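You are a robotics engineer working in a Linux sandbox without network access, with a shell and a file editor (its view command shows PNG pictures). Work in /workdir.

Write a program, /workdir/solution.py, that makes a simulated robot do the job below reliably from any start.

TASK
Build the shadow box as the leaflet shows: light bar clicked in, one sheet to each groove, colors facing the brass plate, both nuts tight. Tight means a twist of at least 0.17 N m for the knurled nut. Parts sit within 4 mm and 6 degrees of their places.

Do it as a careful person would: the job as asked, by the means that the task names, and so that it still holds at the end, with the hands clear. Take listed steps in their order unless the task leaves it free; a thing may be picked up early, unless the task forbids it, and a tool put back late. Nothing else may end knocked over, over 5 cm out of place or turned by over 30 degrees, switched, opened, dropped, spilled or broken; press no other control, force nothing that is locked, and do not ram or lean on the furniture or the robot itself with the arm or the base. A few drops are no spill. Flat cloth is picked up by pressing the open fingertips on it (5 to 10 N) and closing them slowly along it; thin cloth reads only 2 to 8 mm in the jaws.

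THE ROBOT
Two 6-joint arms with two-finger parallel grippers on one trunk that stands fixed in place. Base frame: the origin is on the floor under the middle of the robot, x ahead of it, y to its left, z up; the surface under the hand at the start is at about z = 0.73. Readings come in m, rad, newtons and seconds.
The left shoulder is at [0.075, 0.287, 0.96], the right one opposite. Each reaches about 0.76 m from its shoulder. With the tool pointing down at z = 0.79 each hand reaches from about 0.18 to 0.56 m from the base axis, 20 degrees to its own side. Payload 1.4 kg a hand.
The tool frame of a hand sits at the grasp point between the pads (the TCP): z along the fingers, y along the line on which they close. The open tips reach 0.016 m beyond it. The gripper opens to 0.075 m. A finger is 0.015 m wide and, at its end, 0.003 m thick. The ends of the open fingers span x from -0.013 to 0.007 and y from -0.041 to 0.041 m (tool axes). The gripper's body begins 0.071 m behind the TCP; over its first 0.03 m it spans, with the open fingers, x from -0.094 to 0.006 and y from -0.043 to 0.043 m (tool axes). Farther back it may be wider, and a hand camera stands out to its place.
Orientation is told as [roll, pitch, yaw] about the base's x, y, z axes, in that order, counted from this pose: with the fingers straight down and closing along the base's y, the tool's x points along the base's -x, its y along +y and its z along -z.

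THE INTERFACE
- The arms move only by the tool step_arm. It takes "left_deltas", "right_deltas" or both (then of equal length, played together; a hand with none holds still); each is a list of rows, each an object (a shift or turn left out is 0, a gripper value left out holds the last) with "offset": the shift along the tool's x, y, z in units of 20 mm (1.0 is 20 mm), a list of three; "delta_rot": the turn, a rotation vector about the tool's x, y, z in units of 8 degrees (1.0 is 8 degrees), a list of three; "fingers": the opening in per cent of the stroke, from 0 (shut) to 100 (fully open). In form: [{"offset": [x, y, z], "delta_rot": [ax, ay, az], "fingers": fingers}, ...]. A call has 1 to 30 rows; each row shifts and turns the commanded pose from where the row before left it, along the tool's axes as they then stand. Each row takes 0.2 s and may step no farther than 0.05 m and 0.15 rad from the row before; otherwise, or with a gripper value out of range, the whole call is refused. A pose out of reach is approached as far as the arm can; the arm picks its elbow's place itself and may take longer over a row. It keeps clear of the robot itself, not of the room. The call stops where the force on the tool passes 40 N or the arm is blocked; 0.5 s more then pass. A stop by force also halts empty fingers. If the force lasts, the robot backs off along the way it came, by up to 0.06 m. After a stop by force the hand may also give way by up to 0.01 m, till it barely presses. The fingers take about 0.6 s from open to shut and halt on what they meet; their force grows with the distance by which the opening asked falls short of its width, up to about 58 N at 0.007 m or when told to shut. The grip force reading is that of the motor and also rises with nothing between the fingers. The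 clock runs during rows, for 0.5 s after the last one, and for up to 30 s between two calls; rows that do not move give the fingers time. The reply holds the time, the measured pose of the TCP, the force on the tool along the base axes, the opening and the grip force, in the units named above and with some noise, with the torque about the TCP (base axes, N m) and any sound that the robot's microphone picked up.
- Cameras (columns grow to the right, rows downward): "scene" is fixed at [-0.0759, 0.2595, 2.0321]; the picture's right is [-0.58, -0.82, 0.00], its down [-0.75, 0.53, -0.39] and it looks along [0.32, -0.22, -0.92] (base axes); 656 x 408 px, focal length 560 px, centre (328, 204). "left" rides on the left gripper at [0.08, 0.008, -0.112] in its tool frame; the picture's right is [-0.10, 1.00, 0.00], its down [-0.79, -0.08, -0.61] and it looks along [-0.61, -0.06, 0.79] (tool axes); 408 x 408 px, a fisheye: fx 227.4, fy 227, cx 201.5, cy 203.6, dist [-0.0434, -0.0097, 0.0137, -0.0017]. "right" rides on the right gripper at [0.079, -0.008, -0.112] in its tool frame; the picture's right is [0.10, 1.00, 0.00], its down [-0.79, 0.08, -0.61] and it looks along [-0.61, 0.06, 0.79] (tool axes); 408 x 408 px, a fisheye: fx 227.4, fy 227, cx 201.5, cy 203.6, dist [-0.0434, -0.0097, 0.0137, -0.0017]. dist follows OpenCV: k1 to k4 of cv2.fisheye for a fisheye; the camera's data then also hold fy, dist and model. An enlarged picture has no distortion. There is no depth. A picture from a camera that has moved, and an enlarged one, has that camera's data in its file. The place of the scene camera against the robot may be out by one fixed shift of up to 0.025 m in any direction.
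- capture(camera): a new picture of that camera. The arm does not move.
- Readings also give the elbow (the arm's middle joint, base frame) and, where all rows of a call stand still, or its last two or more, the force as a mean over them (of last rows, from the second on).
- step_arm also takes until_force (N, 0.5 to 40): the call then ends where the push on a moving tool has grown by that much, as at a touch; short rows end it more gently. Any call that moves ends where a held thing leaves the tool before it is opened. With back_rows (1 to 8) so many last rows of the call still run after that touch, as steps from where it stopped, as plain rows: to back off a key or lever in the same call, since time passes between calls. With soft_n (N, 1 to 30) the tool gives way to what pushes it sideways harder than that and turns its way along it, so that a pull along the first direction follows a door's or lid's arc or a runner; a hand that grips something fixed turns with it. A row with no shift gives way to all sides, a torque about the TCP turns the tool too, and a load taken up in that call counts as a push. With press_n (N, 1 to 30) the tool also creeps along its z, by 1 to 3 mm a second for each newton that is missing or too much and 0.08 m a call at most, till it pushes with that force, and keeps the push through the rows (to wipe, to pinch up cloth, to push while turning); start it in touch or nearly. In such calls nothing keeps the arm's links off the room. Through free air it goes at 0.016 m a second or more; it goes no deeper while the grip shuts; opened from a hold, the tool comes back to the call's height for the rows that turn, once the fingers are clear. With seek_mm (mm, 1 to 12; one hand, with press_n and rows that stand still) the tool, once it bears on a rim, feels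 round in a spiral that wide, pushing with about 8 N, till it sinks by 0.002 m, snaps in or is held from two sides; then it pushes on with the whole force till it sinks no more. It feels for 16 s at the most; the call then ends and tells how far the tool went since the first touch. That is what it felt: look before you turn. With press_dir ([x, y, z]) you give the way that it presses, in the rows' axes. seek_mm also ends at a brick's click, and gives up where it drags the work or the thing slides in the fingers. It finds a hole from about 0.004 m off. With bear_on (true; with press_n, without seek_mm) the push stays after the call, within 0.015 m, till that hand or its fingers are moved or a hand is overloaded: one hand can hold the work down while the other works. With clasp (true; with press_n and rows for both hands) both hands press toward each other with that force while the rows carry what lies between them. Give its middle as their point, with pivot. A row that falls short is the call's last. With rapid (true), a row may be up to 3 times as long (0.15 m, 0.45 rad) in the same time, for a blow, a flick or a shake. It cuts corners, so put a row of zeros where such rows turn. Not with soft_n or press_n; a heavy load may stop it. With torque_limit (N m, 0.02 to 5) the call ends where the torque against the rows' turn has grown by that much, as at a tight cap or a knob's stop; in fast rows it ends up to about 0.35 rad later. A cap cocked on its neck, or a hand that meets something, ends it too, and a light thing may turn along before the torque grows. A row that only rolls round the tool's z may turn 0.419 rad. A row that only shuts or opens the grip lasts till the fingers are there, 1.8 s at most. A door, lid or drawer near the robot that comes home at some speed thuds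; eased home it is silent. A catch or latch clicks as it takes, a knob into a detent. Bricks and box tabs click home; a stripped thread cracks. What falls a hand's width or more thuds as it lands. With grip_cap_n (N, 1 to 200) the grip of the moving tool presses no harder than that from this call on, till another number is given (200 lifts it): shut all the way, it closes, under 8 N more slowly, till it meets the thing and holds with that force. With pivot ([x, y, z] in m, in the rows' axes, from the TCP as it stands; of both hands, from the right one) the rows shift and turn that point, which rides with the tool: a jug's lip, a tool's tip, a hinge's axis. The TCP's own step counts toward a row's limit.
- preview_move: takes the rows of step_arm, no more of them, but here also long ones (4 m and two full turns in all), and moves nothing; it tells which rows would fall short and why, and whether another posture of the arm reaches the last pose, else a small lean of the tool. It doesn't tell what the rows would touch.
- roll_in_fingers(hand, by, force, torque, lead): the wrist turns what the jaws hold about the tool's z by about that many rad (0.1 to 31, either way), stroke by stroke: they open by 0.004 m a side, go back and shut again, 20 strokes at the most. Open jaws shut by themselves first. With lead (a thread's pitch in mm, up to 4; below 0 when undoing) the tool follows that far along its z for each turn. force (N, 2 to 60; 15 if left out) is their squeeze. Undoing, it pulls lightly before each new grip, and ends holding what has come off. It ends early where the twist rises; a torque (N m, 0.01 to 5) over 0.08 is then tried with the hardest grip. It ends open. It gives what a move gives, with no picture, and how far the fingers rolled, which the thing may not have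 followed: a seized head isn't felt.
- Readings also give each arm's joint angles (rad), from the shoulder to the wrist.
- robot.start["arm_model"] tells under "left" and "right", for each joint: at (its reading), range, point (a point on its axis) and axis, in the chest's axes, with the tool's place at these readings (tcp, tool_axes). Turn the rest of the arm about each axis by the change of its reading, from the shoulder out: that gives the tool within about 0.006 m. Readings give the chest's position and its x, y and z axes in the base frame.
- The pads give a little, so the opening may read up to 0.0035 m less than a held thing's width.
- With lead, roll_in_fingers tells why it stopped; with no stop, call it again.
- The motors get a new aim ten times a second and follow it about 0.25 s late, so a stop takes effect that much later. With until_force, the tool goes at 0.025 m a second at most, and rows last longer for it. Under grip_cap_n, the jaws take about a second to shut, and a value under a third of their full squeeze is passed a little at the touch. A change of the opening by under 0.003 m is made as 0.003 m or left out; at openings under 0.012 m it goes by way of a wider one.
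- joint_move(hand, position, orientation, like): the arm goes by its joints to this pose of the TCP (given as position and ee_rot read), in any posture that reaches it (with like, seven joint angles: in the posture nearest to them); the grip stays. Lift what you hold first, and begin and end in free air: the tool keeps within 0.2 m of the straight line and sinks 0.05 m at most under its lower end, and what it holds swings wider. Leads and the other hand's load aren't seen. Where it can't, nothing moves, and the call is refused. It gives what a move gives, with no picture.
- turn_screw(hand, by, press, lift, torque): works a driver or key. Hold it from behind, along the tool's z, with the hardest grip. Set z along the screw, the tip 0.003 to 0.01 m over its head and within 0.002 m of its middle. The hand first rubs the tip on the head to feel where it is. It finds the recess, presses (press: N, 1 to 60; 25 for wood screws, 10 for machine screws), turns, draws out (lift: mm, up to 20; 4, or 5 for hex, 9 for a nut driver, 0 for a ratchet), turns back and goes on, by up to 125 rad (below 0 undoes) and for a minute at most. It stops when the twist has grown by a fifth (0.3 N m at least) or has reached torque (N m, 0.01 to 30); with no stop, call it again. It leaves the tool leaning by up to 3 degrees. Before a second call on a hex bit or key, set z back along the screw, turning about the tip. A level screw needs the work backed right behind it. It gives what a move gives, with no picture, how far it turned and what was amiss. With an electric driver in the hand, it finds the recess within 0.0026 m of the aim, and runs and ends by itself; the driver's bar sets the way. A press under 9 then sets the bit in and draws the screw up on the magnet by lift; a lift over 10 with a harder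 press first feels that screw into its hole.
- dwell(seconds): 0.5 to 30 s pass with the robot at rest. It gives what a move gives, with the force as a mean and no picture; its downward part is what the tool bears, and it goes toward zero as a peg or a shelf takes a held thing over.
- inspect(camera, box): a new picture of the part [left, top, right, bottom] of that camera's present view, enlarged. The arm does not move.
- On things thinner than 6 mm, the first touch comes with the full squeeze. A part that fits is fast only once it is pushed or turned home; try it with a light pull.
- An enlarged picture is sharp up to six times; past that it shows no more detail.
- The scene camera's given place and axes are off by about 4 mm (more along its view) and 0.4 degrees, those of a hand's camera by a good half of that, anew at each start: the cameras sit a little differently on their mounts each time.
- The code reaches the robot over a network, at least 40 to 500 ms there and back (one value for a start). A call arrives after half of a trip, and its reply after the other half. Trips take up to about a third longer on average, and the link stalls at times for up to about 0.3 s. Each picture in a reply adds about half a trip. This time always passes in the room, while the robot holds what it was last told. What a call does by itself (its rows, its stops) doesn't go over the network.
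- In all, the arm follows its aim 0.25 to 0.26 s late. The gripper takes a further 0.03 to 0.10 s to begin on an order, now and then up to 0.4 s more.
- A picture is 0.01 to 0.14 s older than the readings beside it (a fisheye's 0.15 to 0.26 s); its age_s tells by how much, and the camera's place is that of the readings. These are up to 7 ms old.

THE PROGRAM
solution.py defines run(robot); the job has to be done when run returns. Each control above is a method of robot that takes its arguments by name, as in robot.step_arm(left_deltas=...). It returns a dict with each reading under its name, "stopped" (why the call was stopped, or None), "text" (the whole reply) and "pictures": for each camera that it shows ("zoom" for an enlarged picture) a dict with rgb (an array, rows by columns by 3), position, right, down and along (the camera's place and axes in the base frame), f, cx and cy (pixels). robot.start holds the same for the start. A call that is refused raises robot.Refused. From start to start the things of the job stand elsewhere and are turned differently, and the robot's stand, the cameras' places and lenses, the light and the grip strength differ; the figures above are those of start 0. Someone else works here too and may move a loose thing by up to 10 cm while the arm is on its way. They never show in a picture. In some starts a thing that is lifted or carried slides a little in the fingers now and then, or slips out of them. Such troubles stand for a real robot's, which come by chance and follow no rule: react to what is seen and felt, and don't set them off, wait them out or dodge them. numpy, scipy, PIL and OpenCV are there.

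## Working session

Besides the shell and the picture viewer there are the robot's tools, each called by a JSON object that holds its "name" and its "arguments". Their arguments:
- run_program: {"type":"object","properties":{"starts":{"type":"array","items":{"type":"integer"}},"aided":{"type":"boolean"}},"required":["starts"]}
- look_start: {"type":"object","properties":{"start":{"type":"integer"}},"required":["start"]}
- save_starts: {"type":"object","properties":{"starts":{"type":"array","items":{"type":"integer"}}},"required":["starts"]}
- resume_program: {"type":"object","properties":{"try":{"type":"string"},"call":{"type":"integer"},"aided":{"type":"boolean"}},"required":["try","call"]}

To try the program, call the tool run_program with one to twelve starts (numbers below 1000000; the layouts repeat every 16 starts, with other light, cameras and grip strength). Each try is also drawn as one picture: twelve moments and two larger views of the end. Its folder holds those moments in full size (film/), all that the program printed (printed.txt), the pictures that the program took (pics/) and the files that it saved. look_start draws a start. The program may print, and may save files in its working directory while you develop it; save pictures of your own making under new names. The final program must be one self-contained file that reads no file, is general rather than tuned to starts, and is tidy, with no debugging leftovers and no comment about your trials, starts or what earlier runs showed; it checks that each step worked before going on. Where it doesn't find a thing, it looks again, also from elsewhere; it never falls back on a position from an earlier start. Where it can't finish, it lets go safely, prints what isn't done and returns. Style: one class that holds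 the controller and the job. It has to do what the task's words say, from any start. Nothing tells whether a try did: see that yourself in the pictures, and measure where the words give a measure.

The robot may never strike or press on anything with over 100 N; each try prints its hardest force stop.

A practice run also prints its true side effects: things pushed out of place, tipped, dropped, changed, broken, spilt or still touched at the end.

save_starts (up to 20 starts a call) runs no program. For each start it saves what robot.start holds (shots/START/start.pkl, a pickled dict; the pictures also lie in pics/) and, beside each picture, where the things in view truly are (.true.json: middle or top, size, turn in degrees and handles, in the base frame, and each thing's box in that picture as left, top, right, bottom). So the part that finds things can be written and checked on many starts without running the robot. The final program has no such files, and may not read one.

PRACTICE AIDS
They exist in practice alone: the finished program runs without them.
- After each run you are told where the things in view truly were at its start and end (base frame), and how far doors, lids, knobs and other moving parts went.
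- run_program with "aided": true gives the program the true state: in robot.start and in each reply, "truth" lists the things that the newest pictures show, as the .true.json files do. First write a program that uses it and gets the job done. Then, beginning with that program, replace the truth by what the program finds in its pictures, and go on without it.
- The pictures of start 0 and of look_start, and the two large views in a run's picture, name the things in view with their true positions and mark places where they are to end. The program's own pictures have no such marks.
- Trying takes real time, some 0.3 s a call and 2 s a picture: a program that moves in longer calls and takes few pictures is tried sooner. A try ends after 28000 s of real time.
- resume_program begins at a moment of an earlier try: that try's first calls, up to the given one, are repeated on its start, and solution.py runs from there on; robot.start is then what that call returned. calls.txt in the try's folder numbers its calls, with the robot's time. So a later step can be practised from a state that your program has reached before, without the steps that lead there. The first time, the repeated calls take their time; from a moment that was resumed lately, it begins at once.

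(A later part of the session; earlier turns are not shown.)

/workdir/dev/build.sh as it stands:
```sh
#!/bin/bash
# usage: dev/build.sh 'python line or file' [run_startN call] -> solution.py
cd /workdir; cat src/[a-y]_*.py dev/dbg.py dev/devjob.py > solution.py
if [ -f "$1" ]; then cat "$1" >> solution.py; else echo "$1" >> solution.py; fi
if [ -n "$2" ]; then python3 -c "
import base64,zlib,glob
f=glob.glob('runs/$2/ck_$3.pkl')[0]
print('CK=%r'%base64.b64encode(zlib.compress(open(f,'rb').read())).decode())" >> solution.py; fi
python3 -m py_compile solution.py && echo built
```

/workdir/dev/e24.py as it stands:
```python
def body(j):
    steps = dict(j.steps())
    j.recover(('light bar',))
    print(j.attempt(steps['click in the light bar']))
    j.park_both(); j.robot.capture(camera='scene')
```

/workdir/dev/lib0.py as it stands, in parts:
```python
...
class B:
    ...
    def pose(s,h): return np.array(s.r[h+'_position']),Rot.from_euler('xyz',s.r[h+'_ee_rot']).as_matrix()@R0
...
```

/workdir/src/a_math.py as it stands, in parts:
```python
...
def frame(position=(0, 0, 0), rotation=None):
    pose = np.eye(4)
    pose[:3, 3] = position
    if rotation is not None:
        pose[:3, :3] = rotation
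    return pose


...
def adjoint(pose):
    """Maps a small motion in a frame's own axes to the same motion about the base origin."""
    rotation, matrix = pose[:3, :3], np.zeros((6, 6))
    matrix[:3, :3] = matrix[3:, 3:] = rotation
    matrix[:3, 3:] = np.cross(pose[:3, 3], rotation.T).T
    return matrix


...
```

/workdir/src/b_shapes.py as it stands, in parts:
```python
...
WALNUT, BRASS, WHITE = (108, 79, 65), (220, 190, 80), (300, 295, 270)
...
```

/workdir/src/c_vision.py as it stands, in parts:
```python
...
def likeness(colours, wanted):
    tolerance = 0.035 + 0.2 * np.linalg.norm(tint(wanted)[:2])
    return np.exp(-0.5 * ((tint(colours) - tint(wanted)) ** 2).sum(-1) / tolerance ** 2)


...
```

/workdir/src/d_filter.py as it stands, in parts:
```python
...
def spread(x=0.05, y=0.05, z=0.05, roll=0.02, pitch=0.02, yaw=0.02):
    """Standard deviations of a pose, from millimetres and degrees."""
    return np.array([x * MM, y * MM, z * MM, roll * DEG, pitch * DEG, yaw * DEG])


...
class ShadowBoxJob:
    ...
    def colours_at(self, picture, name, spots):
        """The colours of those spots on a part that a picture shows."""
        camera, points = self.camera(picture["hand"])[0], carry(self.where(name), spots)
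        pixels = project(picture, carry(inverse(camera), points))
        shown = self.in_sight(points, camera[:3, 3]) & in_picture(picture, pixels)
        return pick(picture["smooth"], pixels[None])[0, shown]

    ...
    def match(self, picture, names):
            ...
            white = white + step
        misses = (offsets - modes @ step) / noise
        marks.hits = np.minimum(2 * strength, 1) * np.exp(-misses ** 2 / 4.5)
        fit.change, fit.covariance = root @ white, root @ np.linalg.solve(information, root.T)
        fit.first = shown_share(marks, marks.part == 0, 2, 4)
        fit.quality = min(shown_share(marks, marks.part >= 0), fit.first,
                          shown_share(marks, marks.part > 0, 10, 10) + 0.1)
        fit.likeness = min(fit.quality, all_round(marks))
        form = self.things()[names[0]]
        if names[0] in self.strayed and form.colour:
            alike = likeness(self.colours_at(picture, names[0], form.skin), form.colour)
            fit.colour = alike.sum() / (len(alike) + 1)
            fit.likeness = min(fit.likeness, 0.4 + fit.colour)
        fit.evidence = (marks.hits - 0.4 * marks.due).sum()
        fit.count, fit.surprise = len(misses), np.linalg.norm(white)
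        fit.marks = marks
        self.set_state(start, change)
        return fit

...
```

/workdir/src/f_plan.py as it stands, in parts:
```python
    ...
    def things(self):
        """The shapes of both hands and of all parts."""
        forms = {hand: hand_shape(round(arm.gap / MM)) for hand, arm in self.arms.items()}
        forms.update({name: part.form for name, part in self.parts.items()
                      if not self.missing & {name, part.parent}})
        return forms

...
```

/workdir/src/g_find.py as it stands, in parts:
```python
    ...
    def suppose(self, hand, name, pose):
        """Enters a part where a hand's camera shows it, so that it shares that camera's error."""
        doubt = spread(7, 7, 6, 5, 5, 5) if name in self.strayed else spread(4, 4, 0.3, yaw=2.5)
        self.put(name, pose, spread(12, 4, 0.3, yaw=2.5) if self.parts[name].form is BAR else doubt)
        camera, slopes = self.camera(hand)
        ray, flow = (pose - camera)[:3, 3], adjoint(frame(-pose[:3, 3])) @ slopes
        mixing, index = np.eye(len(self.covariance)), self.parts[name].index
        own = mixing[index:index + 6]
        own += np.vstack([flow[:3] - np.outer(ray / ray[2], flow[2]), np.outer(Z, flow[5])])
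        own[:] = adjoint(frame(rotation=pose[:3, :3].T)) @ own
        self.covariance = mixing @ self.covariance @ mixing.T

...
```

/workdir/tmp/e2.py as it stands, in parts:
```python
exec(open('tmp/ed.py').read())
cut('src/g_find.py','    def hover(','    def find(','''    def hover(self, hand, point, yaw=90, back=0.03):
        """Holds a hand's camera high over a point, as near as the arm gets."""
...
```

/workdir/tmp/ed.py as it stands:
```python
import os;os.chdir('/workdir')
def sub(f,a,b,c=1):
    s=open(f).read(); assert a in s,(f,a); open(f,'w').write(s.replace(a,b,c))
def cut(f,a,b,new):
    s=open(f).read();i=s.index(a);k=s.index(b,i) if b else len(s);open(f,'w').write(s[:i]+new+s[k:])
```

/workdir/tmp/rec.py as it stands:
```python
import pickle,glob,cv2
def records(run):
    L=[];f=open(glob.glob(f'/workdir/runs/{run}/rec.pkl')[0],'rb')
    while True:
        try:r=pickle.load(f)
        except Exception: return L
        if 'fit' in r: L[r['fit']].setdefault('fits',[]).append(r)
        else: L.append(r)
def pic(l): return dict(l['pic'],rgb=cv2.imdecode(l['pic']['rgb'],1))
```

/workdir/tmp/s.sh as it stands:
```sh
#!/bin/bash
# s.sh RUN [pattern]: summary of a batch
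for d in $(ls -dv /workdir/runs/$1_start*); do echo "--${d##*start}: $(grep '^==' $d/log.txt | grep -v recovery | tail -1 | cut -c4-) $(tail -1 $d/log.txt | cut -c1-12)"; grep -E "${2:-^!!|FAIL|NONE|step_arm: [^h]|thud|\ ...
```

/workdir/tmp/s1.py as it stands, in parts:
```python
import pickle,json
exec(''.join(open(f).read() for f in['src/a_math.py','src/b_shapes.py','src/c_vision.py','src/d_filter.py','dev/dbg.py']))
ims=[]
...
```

```bash
cd /workdir && cut -c1-200 runs/050*/log.txt | grep -v "off " | head -60; cat /tmp/bash_jobs.1000/5cb7a9c8d5f0/stdout | tail -16 | cut -c1-200
```

```text
   truth#107 grooved side [435 145 801 -90   0]
   truth#107 knurled nut [ 373 -256  742  -40    0]
== before recovery ('light bar',): checkpoint 107 t=0 cpu=1
 move#108 left rows 1 at [ 207  440 1019] lag [-0.   0.1 -0.  -0.   0.  -0. ] F [-0.4 -0.4 -0.9] Tz 0.01 gap 0.0
 move#109 right rows 1 at [ 386 -369  761] lag [ 0.2 -0.5  0.5 -0.1 -0.  -0.1] F [-1.   0.3 -0.1] Tz -0.01 gap 16.1
 move#110 right rows 5 at [ 387 -369  770] lag [ 1.2 -0.6 -0.9 -0.1 -0.1 -0.1] F [-0.2  0.1 -0.8] Tz 0.02 gap 16.1
 grip right 0.0 -> 0.0 (38 N)
 move#112 right rows 17 at [ 387 -369  920] lag [-0.6  0.2 -0.4 -0.   0.   0.1] F [ 0.2 -0.2 -0.7] Tz 0.00 gap 0.0
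 move#113 right rows 6 at [ 357 -378 1000] lag [-1.   1.  -0.2  0.3 -0.4 -0. ] F [0.3 0.3 0.1] Tz 0.01 gap 0.0
 pick[1] right wood tray at [ 358. -349.  730.] -87 0.80 ev 227/8
 grip right 0.0 -> 0.0 (38 N)
 move#117 right rows 4 at [ 384 -377 1000] lag [ 0.8 -0.3 -0.3  0.1  0.1  0.1] F [-1.8 -0.5 -0.6] Tz 0.03 gap 0.0
 pick[3] right light bar NONE 0.20c0.25 0.18c0.28 0.11c0.33 0.07c0.20 0.08c0.27 0.09c0.14 0.17c0.15 0.00 ev -19/-19
 grip right 0.0 -> 0.0 (39 N)
 move#128 right rows 11 at [ 361 -366  999] lag [-0.1 -0.2 -1.5 -0.3  0.6 -0.1] F [-0.1  1.1 -0.7] Tz 0.00 gap 0.0
 pick[13] right light bar NONE 0.13c0.31 0.29c0.27 0.18c0.23 0.11c0.44 0.13c0.32 ev -23/-35
 grip right 0.0 -> 0.0 (39 N)
 move#136 right rows 13 at [ 385 -455 1002] lag [ 1.6  1.3  1.7 -0.1 -0.6 -0.1] F [0.6 0.7 0.3] Tz -0.01 gap 0.0
 pick[33] right light bar NONE 0.21c0.45 0.11c0.31 0.25c0.12 0.14c0.45 0.14c0.26 0.24c0.25 0.13c0.32 0.22c0.28 0.00 0.00 0.13c0.20 0.25c0.16 0.06c0.19 0.00 0.00 0.30c0.47 0.16c0.13 ev 3/3
 grip right 0.0 -> 0.0 (38 N)
 move#156 right rows 19 at [ 332 -347 1000] lag [-2.1  0.2 -0.5  0.1  0.5  0.1] F [ 0.3 -0.2  0.3] Tz 0.01 gap 0.0
 pick[38] right light bar NONE 0.13c0.11 0.20c0.50 0.28c0.24 0.21c0.57 0.16c0.20 0.18c0.24 0.00 0.14c0.28 0.19c0.47 0.15c0.47 0.19c0.27 0.15c0.22 0.19c0.25 0.12c0.29 0.18c0.24 0.16c0.20 ev -31/-20
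 grip right 0.0 -> 0.0 (39 N)
 move#175 right rows 17 at [ 386 -377 1000] lag [ 2.7 -0.5 -0.2  0.  -0.5  0.2] F [-1.8  0.2 -0.5] Tz 0.01 gap 0.0
 pick[54] right light bar NONE 0.20c0.36 0.25c0.25 0.09c0.27 0.06c0.23 0.15c0.14 0.12c0.30 0.00 ev -34/-26
 grip right 0.0 -> 0.0 (39 N)
 move#185 right rows 11 at [ 359 -367  999] lag [-1.6 -0.6 -0.6  0.1  0.3  0.1] F [-1.   0.9 -0.7] Tz 0.02 gap 0.0
 pick[62] right light bar NONE 0.14c0.20 0.25c0.25 0.12c0.28 0.10c0.29 0.00 ev -42/-31
 grip right 0.0 -> 0.0 (39 N)
 move#193 right rows 13 at [ 384 -454  999] lag [ 0.4  1.9 -0.9 -0.1  0.3  0. ] F [0.2 1.2 0.6] Tz -0.04 gap 0.0
 pick[82] right light bar NONE 0.21c0.44 0.17c0.35 0.25c0.24 0.16c0.18 0.10c0.32 0.20c0.50 0.14c0.18 0.22c0.22 0.00 0.28c0.15 0.13c0.28 0.00 0.06c0.21 0.00 0.16c0.35 0.30c0.49 0.17c0.38 ev 3/3
 grip right 0.0 -> 0.0 (38 N)
 move#213 right rows 19 at [ 333 -347 1001] lag [-1.1 -0.5  0.5 -0.1 -0.1 -0.2] F [ 1.2 -0.5  1.3] Tz -0.01 gap 0.0
 pick[100] right light bar NONE 0.13c0.14 0.20c0.49 0.26c0.21 0.21c0.39 0.10c0.24 0.20c0.52 0.15c0.24 0.22c0.34 0.14c0.45 0.19c0.41 0.11c0.24 0.19c0.31 0.00 0.11c0.21 0.19c0.35 0.30c0.31 ev 9/-15
!! light bar: the light bar is not to be found @fit_bar>begin>find
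   ?? model off: rabbit [-120.  -13.    0.] squirrel [-120.   -9.    0.] fir [128.  -7.   0.] cat [ 66. -11.   0.] back board [46. -7.  0.] front pane [-54. -11.   0.] moon [65. -5.  0.]
== before recovery (): checkpoint 231 t=302 cpu=26
 move#232 left rows 1 at [ 208  440 1019] lag [ 0.4 -0.3 -0.1  0.  -0.  -0.1] F [-0.8 -0.6  0.1] Tz -0.01 gap 0.0
 move#233 right rows 1 at [ 332 -348 1000] lag [ 0.  -1.1 -0.3  0.  -0.  -0.2] F [ 0.4 -0.8 -0.1] Tz -0.02 gap 0.0
 grip right 0.0 -> 0.0 (39 N)
 move#235 right rows 17 at [ 385 -378 1001] lag [ 1.1 -1.1  0.7  0.2  0.   0. ] F [-2.  -0.7 -0.8] Tz -0.03 gap 0.0
 pick[103] right light bar NONE 0.22c0.33 0.28c0.22 0.08c0.19 0.06c0.26 0.13c0.13 0.08c0.12 0.00 ev -21/-27
 grip right 0.0 -> 0.0 (38 N)
 move#245 right rows 11 at [ 360 -366  999] lag [-1.   0.  -0.6 -0.3  0.1  0.1] F [-0.6  0.4 -0.8] Tz 0.01 gap 0.0
 pick[111] right light bar NONE 0.14c0.21 0.27c0.24 0.12c0.29 0.09c0.30 0.06c0.37 ev -39/-27
 grip right 0.0 -> 0.0 (39 N)
 move#253 right rows 13 at [ 383 -456  998] lag [-0.3 -0.3 -2.   0.2  0.   0.2] F [ 0.7 -0.2  1.4] Tz -0.02 gap 0.0
 pick[131] right light bar NONE 0.21c0.42 0.12c0.29 0.28c0.31 0.15c0.47 0.10c0.22 0.22c0.33 0.00 0.23c0.21 0.12c0.22 0.25c0.22 0.12c0.27 0.12c0.39 0.07c0.25 0.00 0.14c0.43 0.29c0.45 0.08c0.28 ev 2/2
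 grip right 0.0 -> 0.0 (38 N)
 move#273 right rows 20 at [ 335 -346 1001] lag [ 1.6  0.7  1.1 -0.1 -0.3 -0.3] F [ 1.1 -0.5  1. ] Tz 0.00 gap 0.0
 pick[136] right light bar NONE 0.20c0.10 0.20c0.65 0.29c0.24 0.20c0.57 0.12c0.25 0.18c0.22 0.10c0.23 0.18c0.34 0.18c0.47 0.08c0.27 0.23c0.26 0.16c0.20 0.18c0.29 0.12c0.29 0.14c0.32 0.10c0.27 ev -29/-
!! light bar: the light bar is not to be found @fit_bar>begin>find
   ?? model off: rabbit [-120.  -13.    0.] squirrel [-120.   -9.    0.] fir [128.  -7.   0.] cat [ 66. -11.   0.] back board [46. -7.  0.] front pane [-54. -11.   0.] moon [65. -5.  0.]
== before recovery (): checkpoint 291 t=365 cpu=40
 move#292 left rows 1 at [ 210  440 1020] lag [ 0.3 -0.1  0.1  0.  -0.  -0.1] F [ 0.1 -0.4 -0.3] Tz -0.03 gap 0.0
 move#293 right rows 1 at [ 335 -346 1001] lag [ 0.  -0.5 -0.   0.  -0.  -0.1] F [-1.5  1.8 -0.5] Tz 0.01 gap 0.0
 grip right 0.0 -> 0.0 (39 N)
 move#295 right rows 17 at [ 384 -377 1001] lag [ 0.7 -0.4  0.9  0.2 -0.1  0.1] F [-0.8 -0.9 -0.4] Tz -0.05 gap 0.0
 pick[151] right light bar NONE 0.22c0.28 0.18c0.24 0.09c0.20 0.08c0.27 0.12c0.25 0.11c0.11 0.00 ev -40/-42
 grip right 0.0 -> 0.0 (39 N)
0: rows 2975 78s | !tight release light bar -5.2
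1: rows 2902 60s | !tight release light bar -5.3
2: rows 2861 63s | !tight light bar 0.5
3: rows 2901 53s | !tight release light bar -3.7
4: rows 3148 61s | !tight light bar 0.4 | !tight release light bar -5.4
5: rows 2748 53s | !tight light bar 0.4 | !tight release light bar -4.5 | squi none | cat none | rabb none
6: rows 2832 48s | !tight release light bar -5.3
7: rows 2935 51s | !tight release light bar -3.8 | cat none | rabb none
8: rows 2958 49s | !tight release light bar -3.8
9: rows 3228 73s | !tight light bar 0.3 | !tight light bar -12.0
10: rows 3271 58s
11: rows 3241 51s
12: rows 3176 71s
13: rows 2743 49s | !tight release light bar -4.0 | squi none | cat none | rabb none
14: rows 2766 49s | !tight release light bar -4.4 | fron none
15: rows 2831 51s | !tight release light bar -5.5
```

```bash
cd /workdir && python3 tmp/w.py 4 0.9 050_2=2:9
```

```text
(no output)
```

View /workdir/tmp/m.png

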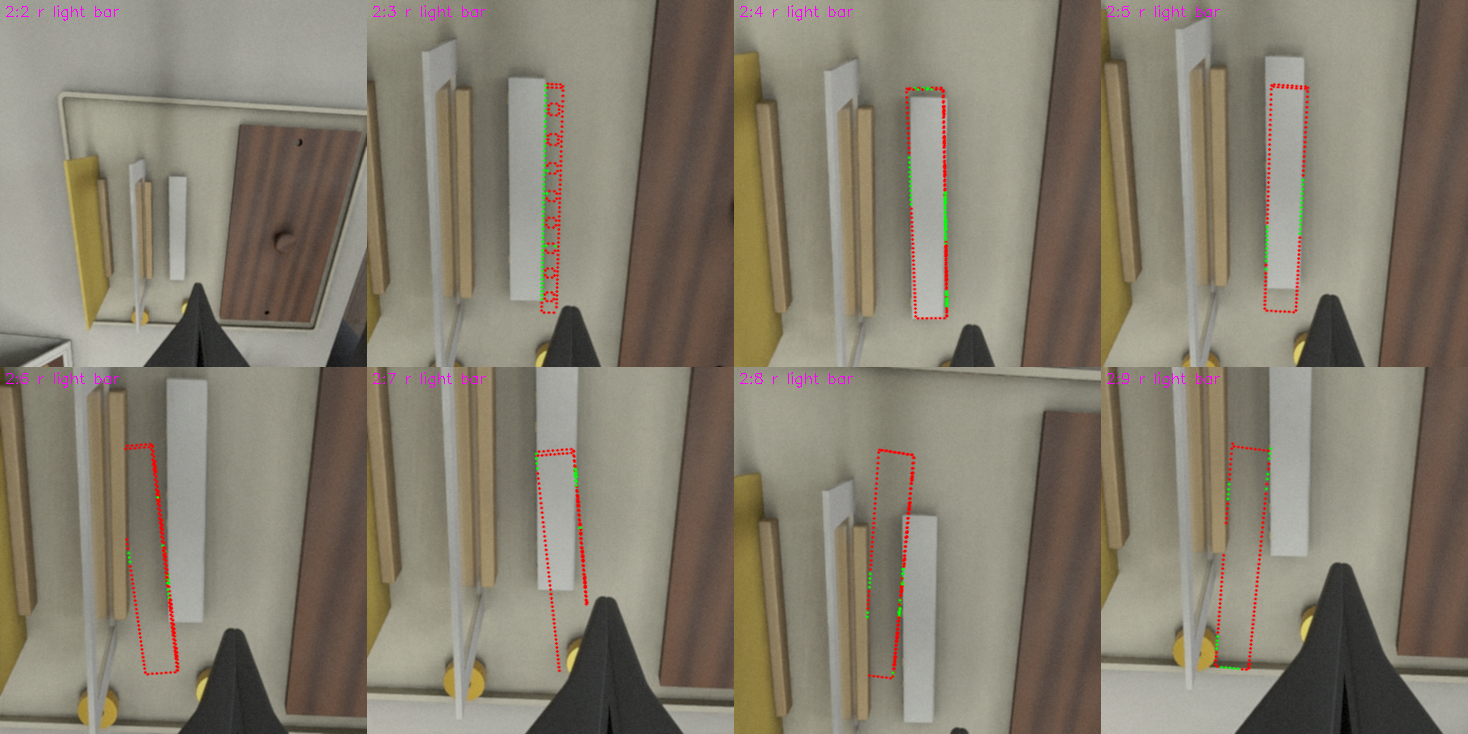

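```bash
cd /workdir && cat > tmp/e1.py <<'EOF'
exec(open('/workdir/tmp/ed.py').read())
cut('src/g_find.py','''        own = mixing[index:index + 6]''','''        self.covariance = mixing @''','''        shared = np.vstack([flow[:3] - np.outer(ray / ray[2], flow[2]), np.outer(Z, flow[5])])
        mixing[index:index + 6] += adjoint(frame(rotation=pose[:3, :3].T)) @ shared
''')
sub('src/g_find.py','spread(12, 4, 0.3, yaw=2.5)','spread(6, 12, 0.3, yaw=2.5)')
EOF
python3 tmp/e1.py; sed -n '/def suppose/,/def either/p' src/g_find.py; dev/build.sh dev/e24.py 048_start2 107
```

```text
    def suppose(self, hand, name, pose):
        """Enters a part where a hand's camera shows it, so that it shares that camera's error."""
        doubt = spread(7, 7, 6, 5, 5, 5) if name in self.strayed else spread(4, 4, 0.3, yaw=2.5)
        self.put(name, pose, spread(6, 12, 0.3, yaw=2.5) if self.parts[name].form is BAR else doubt)
        camera, slopes = self.camera(hand)
        ray, flow = (pose - camera)[:3, 3], adjoint(frame(-pose[:3, 3])) @ slopes
        mixing, index = np.eye(len(self.covariance)), self.parts[name].index
        shared = np.vstack([flow[:3] - np.outer(ray / ray[2], flow[2]), np.outer(Z, flow[5])])
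        mixing[index:index + 6] += adjoint(frame(rotation=pose[:3, :3].T)) @ shared
        self.covariance = mixing @ self.covariance @ mixing.T

    def either_way(self, hand, name, pose):
built
```

{"name": "resume_program", "arguments": {"try": "048_start2", "call": 107, "aided": true}}

```text
start 2: the program ran to its end; ended at 342 s after 70 calls; force stops 0; side effects: none; picture: runs/051_start2/film.png
truly, at the start (base frame, m): shadow box plinth middle [0.332, -0.071, 0.813], turned -37.0 degrees; grooved side middle [0.285, 0.145, 0.801], turned -90.0 degrees; grooved side middle [0.435, 0.145, 0.801], turned -90.0 degrees; rabbit paper-cut middle [0.362, 0.278, 0.791], turned -90.0 degrees; cat paper-cut middle [0.486, 0.278, 0.791], turned -90.0 degrees; squirrel paper-cut middle [0.238, 0.278, 0.791], turned -90.0 degrees; fir paper-cut middle [0.424, 0.278, 0.791], turned -90.0 degrees; moon paper-cut middle [0.299, 0.278, 0.791], turned -90.0 degrees; front pane middle [0.431, -0.354, 0.791], turned -89.0 degrees; back board middle [0.481, -0.353, 0.791], turned -89.0 degrees; shadow box lid middle [0.272, -0.356, 0.753], turned -89.0 degrees; light bar middle [0.379, -0.355, 0.744], turned -89.0 degrees; knurled nut middle [0.44, -0.239, 0.742], turned 106.0 degrees; knurled nut middle [0.373, -0.256, 0.742], turned -40.0 degrees; woodwork tray middle [0.355, -0.355, 0.742], turned -89.0 degrees; paper-cut tray middle [0.36, 0.24, 0.742], turned -90.0 degrees
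truly, at the end (base frame, m): shadow box plinth middle [0.289, -0.037, 0.813], turned -92.0 degrees; grooved side middle [0.285, 0.145, 0.801], turned -90.0 degrees; grooved side middle [0.435, 0.145, 0.801], turned -90.0 degrees; rabbit paper-cut middle [0.362, 0.278, 0.791], turned -90.0 degrees; cat paper-cut middle [0.486, 0.278, 0.791], turned -90.0 degrees; squirrel paper-cut middle [0.238, 0.278, 0.791], turned -90.0 degrees; fir paper-cut middle [0.424, 0.278, 0.791], turned -90.0 degrees; moon paper-cut middle [0.299, 0.278, 0.791], turned -90.0 degrees; front pane middle [0.435, -0.354, 0.791], turned -89.0 degrees; back board middle [0.481, -0.353, 0.791], turned -89.0 degrees; shadow box lid middle [0.272, -0.356, 0.753], turned -89.0 degrees; light bar middle [0.324, -0.038, 0.762], turned -92.0 degrees; knurled nut middle [0.44, -0.239, 0.742], turned 106.0 degrees; knurled nut middle [0.373, -0.256, 0.742], turned -40.0 degrees; woodwork tray middle [0.355, -0.355, 0.742], turned -89.0 degrees; paper-cut tray middle [0.36, 0.24, 0.742], turned -90.0 degrees
True
```

```bash
cd /workdir && cut -c1-200 runs/051*/log.txt | grep -v "off \|^ move" | head -60; python3 tmp/dry.py -v 9 | cut -c1-600
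```

```text
   truth#107 grooved side [435 145 801 -90   0]
   truth#107 knurled nut [ 373 -256  742  -40    0]
== before recovery ('light bar',): checkpoint 107 t=0 cpu=1
 grip right 0.0 -> 0.0 (38 N)
 pick[1] right wood tray at [ 358. -349.  730.] -87 0.81 ev 229/12
 grip right 0.0 -> 0.0 (38 N)
 pick[4] right light bar at [ 406. -348.  739.] -86 0.23c0.35 0.56c0.29 0.48c0.33 0.19c0.44 0.33c0.34 0.22c0.30 0.00 ev 41/66
 grip right 75.0 -> 75.0 (0 N)
 watch right True 4
 front[10] light bar 94.0 32/0.50 45/0.66
 grip right 28.0 -> 27.4 (0 N)
 see[11] right q0.81 n154 s2.9 light bar [-1.5  4.2 -2.2] [-0.19 -0.23  0.03] 
 see[12] right q0.87 n222 s2.0 light bar [-1.5  0.7 -0.5] [-0.01 -0.31 -0.02] 
 grip right 0.0 -> 17.8 (50 N)
   truth#139 light bar [ 393 -355  837  -88   91]
   truth#140 light bar [ 384   -6 1018   11   42]
 grip left 22.0 -> 22.1 (0 N)
 see[13] left q0.85 n258 s1.8 light bar [-0.9 -1.4 -2.4] [ 0.65 -1.21  0.41] 
 see[14] left q0.81 n264 s0.8 light bar [ 0.5 -0.7 -0.1] [0.14 0.03 0.03] 
 see[15] left q0.73/0.76/0.77/0.77/0.77 n212 s0.1 light bar [-0.3  0.1  0.2] [ 0.18  0.11 -0.01] 
 grip left 0.0 -> 7.9 (50 N)
 grip right 31.8 -> 31.8 (0 N)
   truth#153 light bar [ 383   -5 1139   11   42]
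   truth#154 light bar [ 231  446 1007   39   10]
   truth#156 light bar [327 -36 800 -92   1]
 grip right 75.0 -> 75.0 (0 N)
 watch right True 75
 see[16] right q0.42/0.71/0.28/0.29 n635 s1.5 light bar [ 2.  -2.2  3. ] [-0.42 -0.42 -0.09]; plinth [-2.1  1.2  2. ] [ 0.45  0.06 -0.14] 0.72/129 0.71/506
      rel [-0.2 -2.5 38.7] [-0.15 -0.53  0.18]
 see[17] left q0.80 n316 s2.0 light bar [ 0.2 -0.1 -0.1] [-0.36  0.09 -0.03]; plinth [ 2.1 -0.5  0.7] [-0.01 -0.18 -0.1 ] 0.80/220 0.90/96
      rel [ 2.1 -3.1 38. ] [-0.51 -0.63  0.25]
   truth#161 light bar [322 -36 772 -92   0]
 see[18] right q0.74/0.75/0.46/0.75 n665 s1.0 light bar [-0.3  0.1  0.2] [ 0.36 -0.09  0.2 ]; plinth [-0.1 -0.3  0.1] [-0.05  0.    0.06] 0.76/134 0.79/531
      rel [ 2.   1.8 10.6] [ 0.59 -0.5   0.14]
 see[19] left q0.79 n344 s2.3 light bar [ 0.  -0.1 -0.1] [-0.34  0.06 -0.11]; plinth [ 0.8 -0.1  0.2] [ 0.11 -0.02 -0.09] 0.80/218 0.83/126
      rel [ 2.9  1.6 10.3] [ 0.37 -0.46  0.12]
   truth#166 light bar [323 -38 763 -92   0]
   #170 step_arm: heard: snap
 grip left 14.0 -> 13.8 (0 N)
== click in the light bar: checkpoint 175 t=334 cpu=14
end t=342
9: rows 3228 68s | part -96/53/29/0.7 | ligh -3/53/23/0.7 | !tight light bar 0.3 | !tight light bar -12.0 | ligh 75/23/36/0.8 | righ -90/23/36/1.0 | left 75/38/36/1.0 | paper tray at [ 56. 158.] | shee 0/53/23/1.0 | back -50/23/36/1.0 | moon 65/23/36/1.0 | fir 65/23/36/0.8 | squi 65/23/36/1.0 | cat 65/23/36/1.0 | rabb 65/23/36/1.0 | fron -65/23/36/1.0 | lid -60/23/36/0.5 | paper tray at [-30. 158.]
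```

```bash
cd /workdir && cat > tmp/e1.py <<'EOF'
exec(open('/workdir/tmp/ed.py').read())
cut('src/d_filter.py','''        form = self.things()[names[0]]
        if names[0] in self.strayed''','''        fit.evidence = (marks.hits''','''        form = self.things()[names[0]]
        if names[0] in self.strayed and form.colour == WALNUT:
            wood = likeness(self.colours_at(picture, names[0], form.skin), WALNUT)
            fit.likeness = min(fit.likeness, 0.4 + wood.sum() / (len(wood) + 1))
''')
EOF
python3 tmp/e1.py; dev/build.sh ''; df -h /workdir | tail -1
```

```text
built
/dev/vda        252G  4.9G   77G   6% /
```

{"name": "run_program", "arguments": {"starts": [28,57], "aided": true}}

```text
start 28: the program ran to its end; ended at 1604 s after 850 calls; force stops 0; side effects: none; picture: runs/052_start28/film.png
truly, at the start (base frame, m): shadow box plinth middle [0.488, -0.068, 0.813], turned 166.0 degrees; grooved side middle [0.435, 0.145, 0.801], turned -90.0 degrees; grooved side middle [0.585, 0.145, 0.801], turned -90.0 degrees; rabbit paper-cut middle [0.512, 0.278, 0.791], turned -90.0 degrees; cat paper-cut middle [0.636, 0.278, 0.791], turned -90.0 degrees; squirrel paper-cut middle [0.388, 0.278, 0.791], turned -90.0 degrees; fir paper-cut middle [0.574, 0.278, 0.791], turned -90.0 degrees; moon paper-cut middle [0.449, 0.278, 0.791], turned -90.0 degrees; front pane middle [0.589, -0.35, 0.791], turned -90.0 degrees; back board middle [0.639, -0.35, 0.791], turned -90.0 degrees; shadow box lid middle [0.427, -0.35, 0.753], turned -90.0 degrees; light bar middle [0.534, -0.35, 0.744], turned -90.0 degrees; knurled nut middle [0.534, -0.249, 0.742], turned 90.0 degrees; knurled nut middle [0.608, -0.455, 0.742],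 turned 126.0 degrees; paper-cut tray middle [0.51, 0.24, 0.742], turned -90.0 degrees; woodwork tray middle [0.51, -0.35, 0.742], turned -90.0 degrees
truly, at the end (base frame, m): shadow box plinth middle [0.38, -0.031, 0.813], turned -90.0 degrees; grooved side middle [0.381, 0.047, 0.805], turned -90.0 degrees; grooved side middle [0.38, -0.109, 0.805], turned 90.0 degrees; rabbit paper-cut middle [0.353, -0.031, 0.813], turned -90.0 degrees; cat paper-cut middle [0.366, -0.03, 0.813], turned -90.0 degrees; squirrel paper-cut middle [0.381, -0.031, 0.813], turned -90.0 degrees; fir paper-cut middle [0.395, -0.031, 0.813], turned -90.0 degrees; moon paper-cut middle [0.409, -0.032, 0.813], turned -90.0 degrees; front pane middle [0.339, -0.029, 0.813], turned -90.0 degrees; back board middle [0.422, -0.03, 0.813], turned -90.0 degrees; shadow box lid middle [0.38, -0.031, 0.889], turned -90.0 degrees; knurled nut middle [0.38, -0.13, 0.89], turned 90.0 degrees; knurled nut middle [0.381, 0.068, 0.89], turned -13.0 degrees; woodwork tray middle [0.507, -0.353, 0.742], turned -90.0 degrees
The shadow box is built.

start 57: the program ran to its end; ended at 1548 s after 828 calls; force stops 0; side effects: none; picture: runs/052_start57/film.png
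truly, at the start (base frame, m): shadow box plinth middle [0.303, 0.01, 0.813], turned -6.0 degrees; grooved side middle [0.235, 0.195, 0.801], turned -90.0 degrees; grooved side middle [0.385, 0.195, 0.801], turned -90.0 degrees; rabbit paper-cut middle [0.312, 0.328, 0.791], turned -90.0 degrees; cat paper-cut middle [0.436, 0.328, 0.791], turned -90.0 degrees; squirrel paper-cut middle [0.188, 0.328, 0.791], turned -90.0 degrees; fir paper-cut middle [0.374, 0.328, 0.791], turned -90.0 degrees; moon paper-cut middle [0.249, 0.328, 0.791], turned -90.0 degrees; front pane middle [0.385, -0.288, 0.791], turned -90.0 degrees; back board middle [0.435, -0.289, 0.791], turned -90.0 degrees; shadow box lid middle [0.222, -0.287, 0.753], turned -90.0 degrees; light bar middle [0.315, -0.265, 0.739], turned 87.0 degrees; knurled nut middle [0.431, -0.402, 0.742], turned -17.0 degrees; knurled nut middle [0.328, -0.389, 0.742], turned 90.0 degrees; woodwork tray middle [0.305, -0.288, 0.742], turned -90.0 degrees; paper-cut tray middle [0.31, 0.29, 0.742], turned -90.0 degrees
truly, at the end (base frame, m): shadow box plinth middle [0.282, 0.003, 0.813], turned -90.0 degrees; grooved side middle [0.281, 0.081, 0.805], turned -90.0 degrees; grooved side middle [0.282, -0.076, 0.805], turned 90.0 degrees; rabbit paper-cut middle [0.254, 0.002, 0.813], turned -90.0 degrees; cat paper-cut middle [0.267, 0.002, 0.813], turned -90.0 degrees; squirrel paper-cut middle [0.281, 0.003, 0.813], turned -90.0 degrees; fir paper-cut middle [0.295, 0.003, 0.813], turned -90.0 degrees; moon paper-cut middle [0.309, 0.002, 0.813], turned -90.0 degrees; front pane middle [0.239, 0.005, 0.813], turned -90.0 degrees; shadow box lid middle [0.282, 0.002, 0.889], turned -90.0 degrees; knurled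 nut middle [0.281, 0.102, 0.89], turned -111.0 degrees; knurled nut middle [0.282, -0.096, 0.89], turned 90.0 degrees; woodwork tray middle [0.307, -0.288, 0.742], turned -90.0 degrees; paper-cut tray middle [0.33, 0.289, 0.742], turned -89.0 degrees
Setback: the left nut is not where it was.
Setback: something holds the right arm back.
The shadow box is built.
```

```bash
cd /workdir && N=12 W=170 tmp/s.sh 052
```

```text
--28: put the trays back: checkpoint 850 t=1604 cpu=94 end t=1604
 #729 step_arm: stopped in row 19 (left hand): the torque grew by the amount asked
 #781 step_arm: stopped in row 14 (right hand): the torque grew by the amount asked
 #804 step_arm: stopped in row 3 (left hand): the torque grew by the amount asked
--57: put the trays back: checkpoint 828 t=1548 cpu=107 end t=1548
 #331 step_arm: right hand out of reach, approached as far as the arm can: row 21 (row 21: the arm would meet the robot's body; short by 0.006 m and 0.035 rad)
 see[141] right q0.28/0.42 n491 s1.6 FAIL front pane [-0. 0. 0.] [-0. 0. 0.]; plinth [-0. -0. 0.] [0. -0. 0.] 0.42/138 0.45/66 0.62/175 0.89/112
 see[168] right q0.15/0.12 n144 s1.4 FAIL left nut [-0. 0. 0.] [0. -0. 0.] 
!! left nut: the left nut is not where it was @start_nut>take_to>take>take_hold
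 ?? model off: left nut [2. 49. 0.]
!! left nut: something holds the right arm back @start_nut>take_to>take>take_hold>glide>play>play
 #761 step_arm: stopped in row 16 (left hand): the torque grew by the amount asked
 see[200] right q0.38/0.42/0.42 n356 s1.2 FAIL right nut [-0. -0. 0.] [-0. -0. -0.]; plinth [0. 0. 0.] [-0. 0. -0.] 0.41/51 0.63/153 0.00/0 0.00/0 0.56/152
 #802 step_arm: stopped in row 13 (right hand): the torque grew by the amount asked
 #818 step_arm: stopped in row 4 (left hand): the torque grew by the amount asked
```

```bash
cd /workdir && awk '/see\[168\]/{p=1} p{print; n++} n>48{exit}' runs/052_start57/log.txt | cut -c1-190; grep -B6 -A6 "#331 step" runs/052_start57/log.txt | cut -c1-190
```

```text
 see[168] right q0.15/0.12 n144 s1.4 FAIL left nut [-0.  0.  0.] [ 0. -0.  0.] 
!! left nut: the left nut is not where it was @start_nut>take_to>take>take_hold
   ?? model off: left nut [ 2. 49.  0.]
== before recovery ('left nut',): checkpoint 600 t=1110 cpu=90
 move#601 left rows 1 at [ 210  443 1022] lag [ 0.1  0.5 -0.4 -0.  -0.   0.1] F [-1.1 -1.3 -0.7] Tz -0.01 gap 75.0
 move#602 right rows 1 at [ 435 -409  789] lag [ 0.1  0.6 -0.2  0.3  0.   0. ] F [0.3 0.2 0. ] Tz -0.03 gap 35.4
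 grip right 0.0 -> 0.0 (39 N)
 move#604 right rows 16 at [ 436 -407  928] lag [ 0.6  1.  -0.8  0.1  0.2  0.2] F [ 1.   0.  -1.6] Tz 0.01 gap 0.0
 move#605 right rows 10 at [ 312 -323 1000] lag [ 0.3  0.1  0.   0.7 -0.1  0.3] F [1.2 0.  0.1] Tz 0.01 gap 0.0
 pick[170] right wood tray at [ 310. -294.  730.] -90 0.92 ev 298/111
 grip right 0.0 -> 0.0 (38 N)
 move#609 right rows 11 at [ 433 -439  960] lag [-0.7 -0.3  0.3 -0.1  0.  -0.3] F [-2.6  0.7  0.1] Tz -0.04 gap 0.0
 pick[173] right left nut at [ 443. -368.  734.] -45 0.12 0.75 0.22 0.29 0.74 0.11 0.24 0.00 ev 45/45
 grip right 35.0 -> 35.0 (0 N)
 move#620 right rows 15 at [ 441 -371  785] lag [-1.4 -3.  -2.7 -0.3  0.4 -0. ] F [-2.5 -0.2  0. ] Tz 0.02 gap 35.0
 see[180] right q0.82 n178 s1.0 left nut [-3.4  1.1 -1. ] [-0.58  0.41 -0.71] 
 move#622 right rows 7 at [ 442 -364  775] lag [ 0.   1.   1.5  0.1 -0.3 -0.1] F [0.4 0.1 1.1] Tz 0.01 gap 35.0
 see[181] right q0.84 n177 s1.3 left nut [0.8 0.4 0.4] [ 0.13  0.11 -0.44] 
 move#624 right rows 8 at [ 440 -365  770] lag [-2.4  0.1 17.6  0.   0.4 -0.3] F [-1.   0.7 10. ] Tz 0.00 gap 35.1
!! left nut: something holds the right arm back @start_nut>take_to>take>take_hold>glide>play>play
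== before recovery (): checkpoint 625 t=1138 cpu=94
 move#626 left rows 1 at [ 210  444 1022] lag [-0.4  0.4 -0.2 -0.   0.  -0. ] F [-0.5  0.  -1.4] Tz 0.03 gap 75.0
 move#627 right rows 1 at [ 439 -365  771] lag [-1.3  0.9  1.1  0.   0.3  0.1] F [-2.5  0.1 -0.2] Tz 0.01 gap 35.0
 move#628 right rows 5 at [ 440 -364  782] lag [ 1.7  0.1  0.9 -0.1 -0.2  0.1] F [-0.6  0.6 -0.4] Tz -0.01 gap 35.0
 grip right 35.0 -> 35.0 (0 N)
 move#630 right rows 19 at [ 442 -366  788] lag [-0.6 -0.3  1.   0.   0.1  0.1] F [-2.   0.5  0.5] Tz 0.00 gap 35.0
 see[182] right q0.79 n158 s0.5 left nut [ 1.4 -0.7  0.4] [ 0.04 -0.08 -0.37] 
 move#632 right rows 7 at [ 443 -367  775] lag [ 0.3  0.2  0.7  0.  -0.1 -0.1] F [ 0.1 -0.5  0.6] Tz 0.01 gap 35.0
 see[183] right q0.75/0.75/0.76/0.76/0.77 n159 s0.3 left nut [ 0.2 -0.6  0.1] [ 0.   -0.04 -0.39] 
 move#634 right rows 8 at [ 442 -367  753] lag [-0.3  0.6  0.2  0.   0.2 -0.1] F [-0.2  0.   0.8] Tz 0.02 gap 35.0
 grip right 0.0 -> 21.3 (56 N)
 move#636 right rows 1 at [ 442 -366  752] lag [ 0.   1.1  0.2 -0.1  0.   0.2] F [0.1 0.  0.4] Tz 0.01 gap 21.3
   truth#637 knurled nut [ 436 -360  779  -14    1]
 move#637 right rows 8 at [ 442 -365  790] lag [ 0.4  0.5 -2.4 -0.  -0.1 -0. ] F [ 0.3 -0.2 -2. ] Tz 0.01 gap 21.3
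   truth#638 knurled nut [239   2 924 -43   1]
 move#638 right rows 26 at [245  -3 935] lag [-0.9  0.7 -0.8 -0.1  0.1  0.1] F [-1.1 -2.3 -1.3] Tz 0.01 gap 21.3
 see[184] right q0.69/0.69/0.69/0.69 n453 s1.1 left nut [-0.1 -0.1  0. ] [-0.14  0.08 -0.05]; plinth [ 0.1 -0.8 -0.4] [ 0.01 -0.04  0.  ] 0.80/72 0.60/169 0.00/0 0.00/0 0.73/212
      rel [-0.7 -0.2 34.8] [-0.24 -0.    0.09]
   truth#640 knurled nut [239   1 894 -43   1]
 move#640 right rows 7 at [246  -4 905] lag [ 0.4 -0.4 -0.9 -0.2 -0.3 -0.4] F [-0.5  0.   0.4] Tz -0.01 gap 21.3
 move#641 right rows 5 at [247  -4 901] lag [ 1.3 -0.2  4.4 -0.1 -0.5 -0.5] F [0.8 1.1 4.9] Tz -0.01 gap 21.3
 move#642 right rows 1 at [247  -4 902] lag [-0.3 -0.6  0.8 -0.1  0.2 -0. ] F [-1.1 -1.9 -0.6] Tz 0.00 gap 21.3
 grip right 35.0 -> 35.3 (0 N)
 move#644 right rows 8 at [248  -4 942] lag [ 1.   0.6 -0.1 -0.2  0.1 -0. ] F [ 0.1  0.2 -0.9] Tz -0.03 gap 35.3
 move#645 right rows 22 at [ 210 -441 1018] lag [ 0.3 -0.6 -2.3  0.1  0.2 -0.8] F [ 1.7 -0.4  0.4] Tz 0.00 gap 35.3
 grip left 35.0 -> 35.0 (0 N)
 move#647 left rows 22 at [247  -6 933] lag [ 1.6 -1.8 -2.8 -0.4  0.4  0.4] F [ 0.3  0.7 -0.9] Tz -0.02 gap 35.0
 see[185] left q0.79 n178 s0.7 left nut [-0.7  0.2  1.1] [-0.02  0.   -0.7 ] 
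      rel [-0.5  0.2  0.4] [-0.    0.   -0.68]
 move#327 left rows 1 at [400 329 850] lag [ 0.3  0.4  0.2 -0.1 -0.1  0.1] F [-1.  -0.9  0.4] Tz -0.01 gap 1.4
   truth#328 fir paper-cut [392 330 912 -89   1]
 move#328 left rows 15 at [400 331 972] lag [-0.4  1.8 -0.1 -0.   0.1 -0. ] F [ 0.5 -0.6 -1.4] Tz 0.02 gap 1.4
   truth#329 fir paper-cut [296   4 960 -89   1]
 move#329 left rows 17 at [ 303    2 1018] lag [ 0.7 -0.7 -1.7 -0.1  0.1  0.1] F [-1.5  2.2 -1.4] Tz -0.03 gap 1.4
 grip right 75.0 -> 74.8 (0 N)
   #331 step_arm: right hand out of reach, approached as far as the arm can: row 21 (row 21: the arm would meet the robot's body; short by 0.006 m and 0.035 rad)
 move#331 right rows 22 at [ 178 -155  997] lag [0. 0. 0. 0. 0. 0.] F [ 1.  -0.6  2.2] Tz 0.03 gap 74.8
 move#332 right rows 13 at [ 211 -176  994] lag [-0.2  0.2 -1.8 -0.2 -0.2 -0.4] F [-0.2  0.2 -0.7] Tz -0.03 gap 74.8
 watch right True 65
 see[104] right q0.65/0.85 n732 s1.0 fir [-1.8 -0.4 -1.1] [-0.43  0.28  0.21]; plinth [ 0.2 -0.8 -1.4] [-0.26 -0.16  0.15] 0.86/214 0.82/35 0.87/428 0.82/55
      rel [  0.3   0.3 147.9] [-0.19  0.36  0.06]
 see[105] left q0.81 n597 s1.4 fir [-0.8 -0.2 -0.1] [-0.11  0.06  0.01]; plinth [-0.5 -0.8  0.2] [-0.12  0.02 -0.02] 0.89/141 0.90/104 0.79/126 0.72/226
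```

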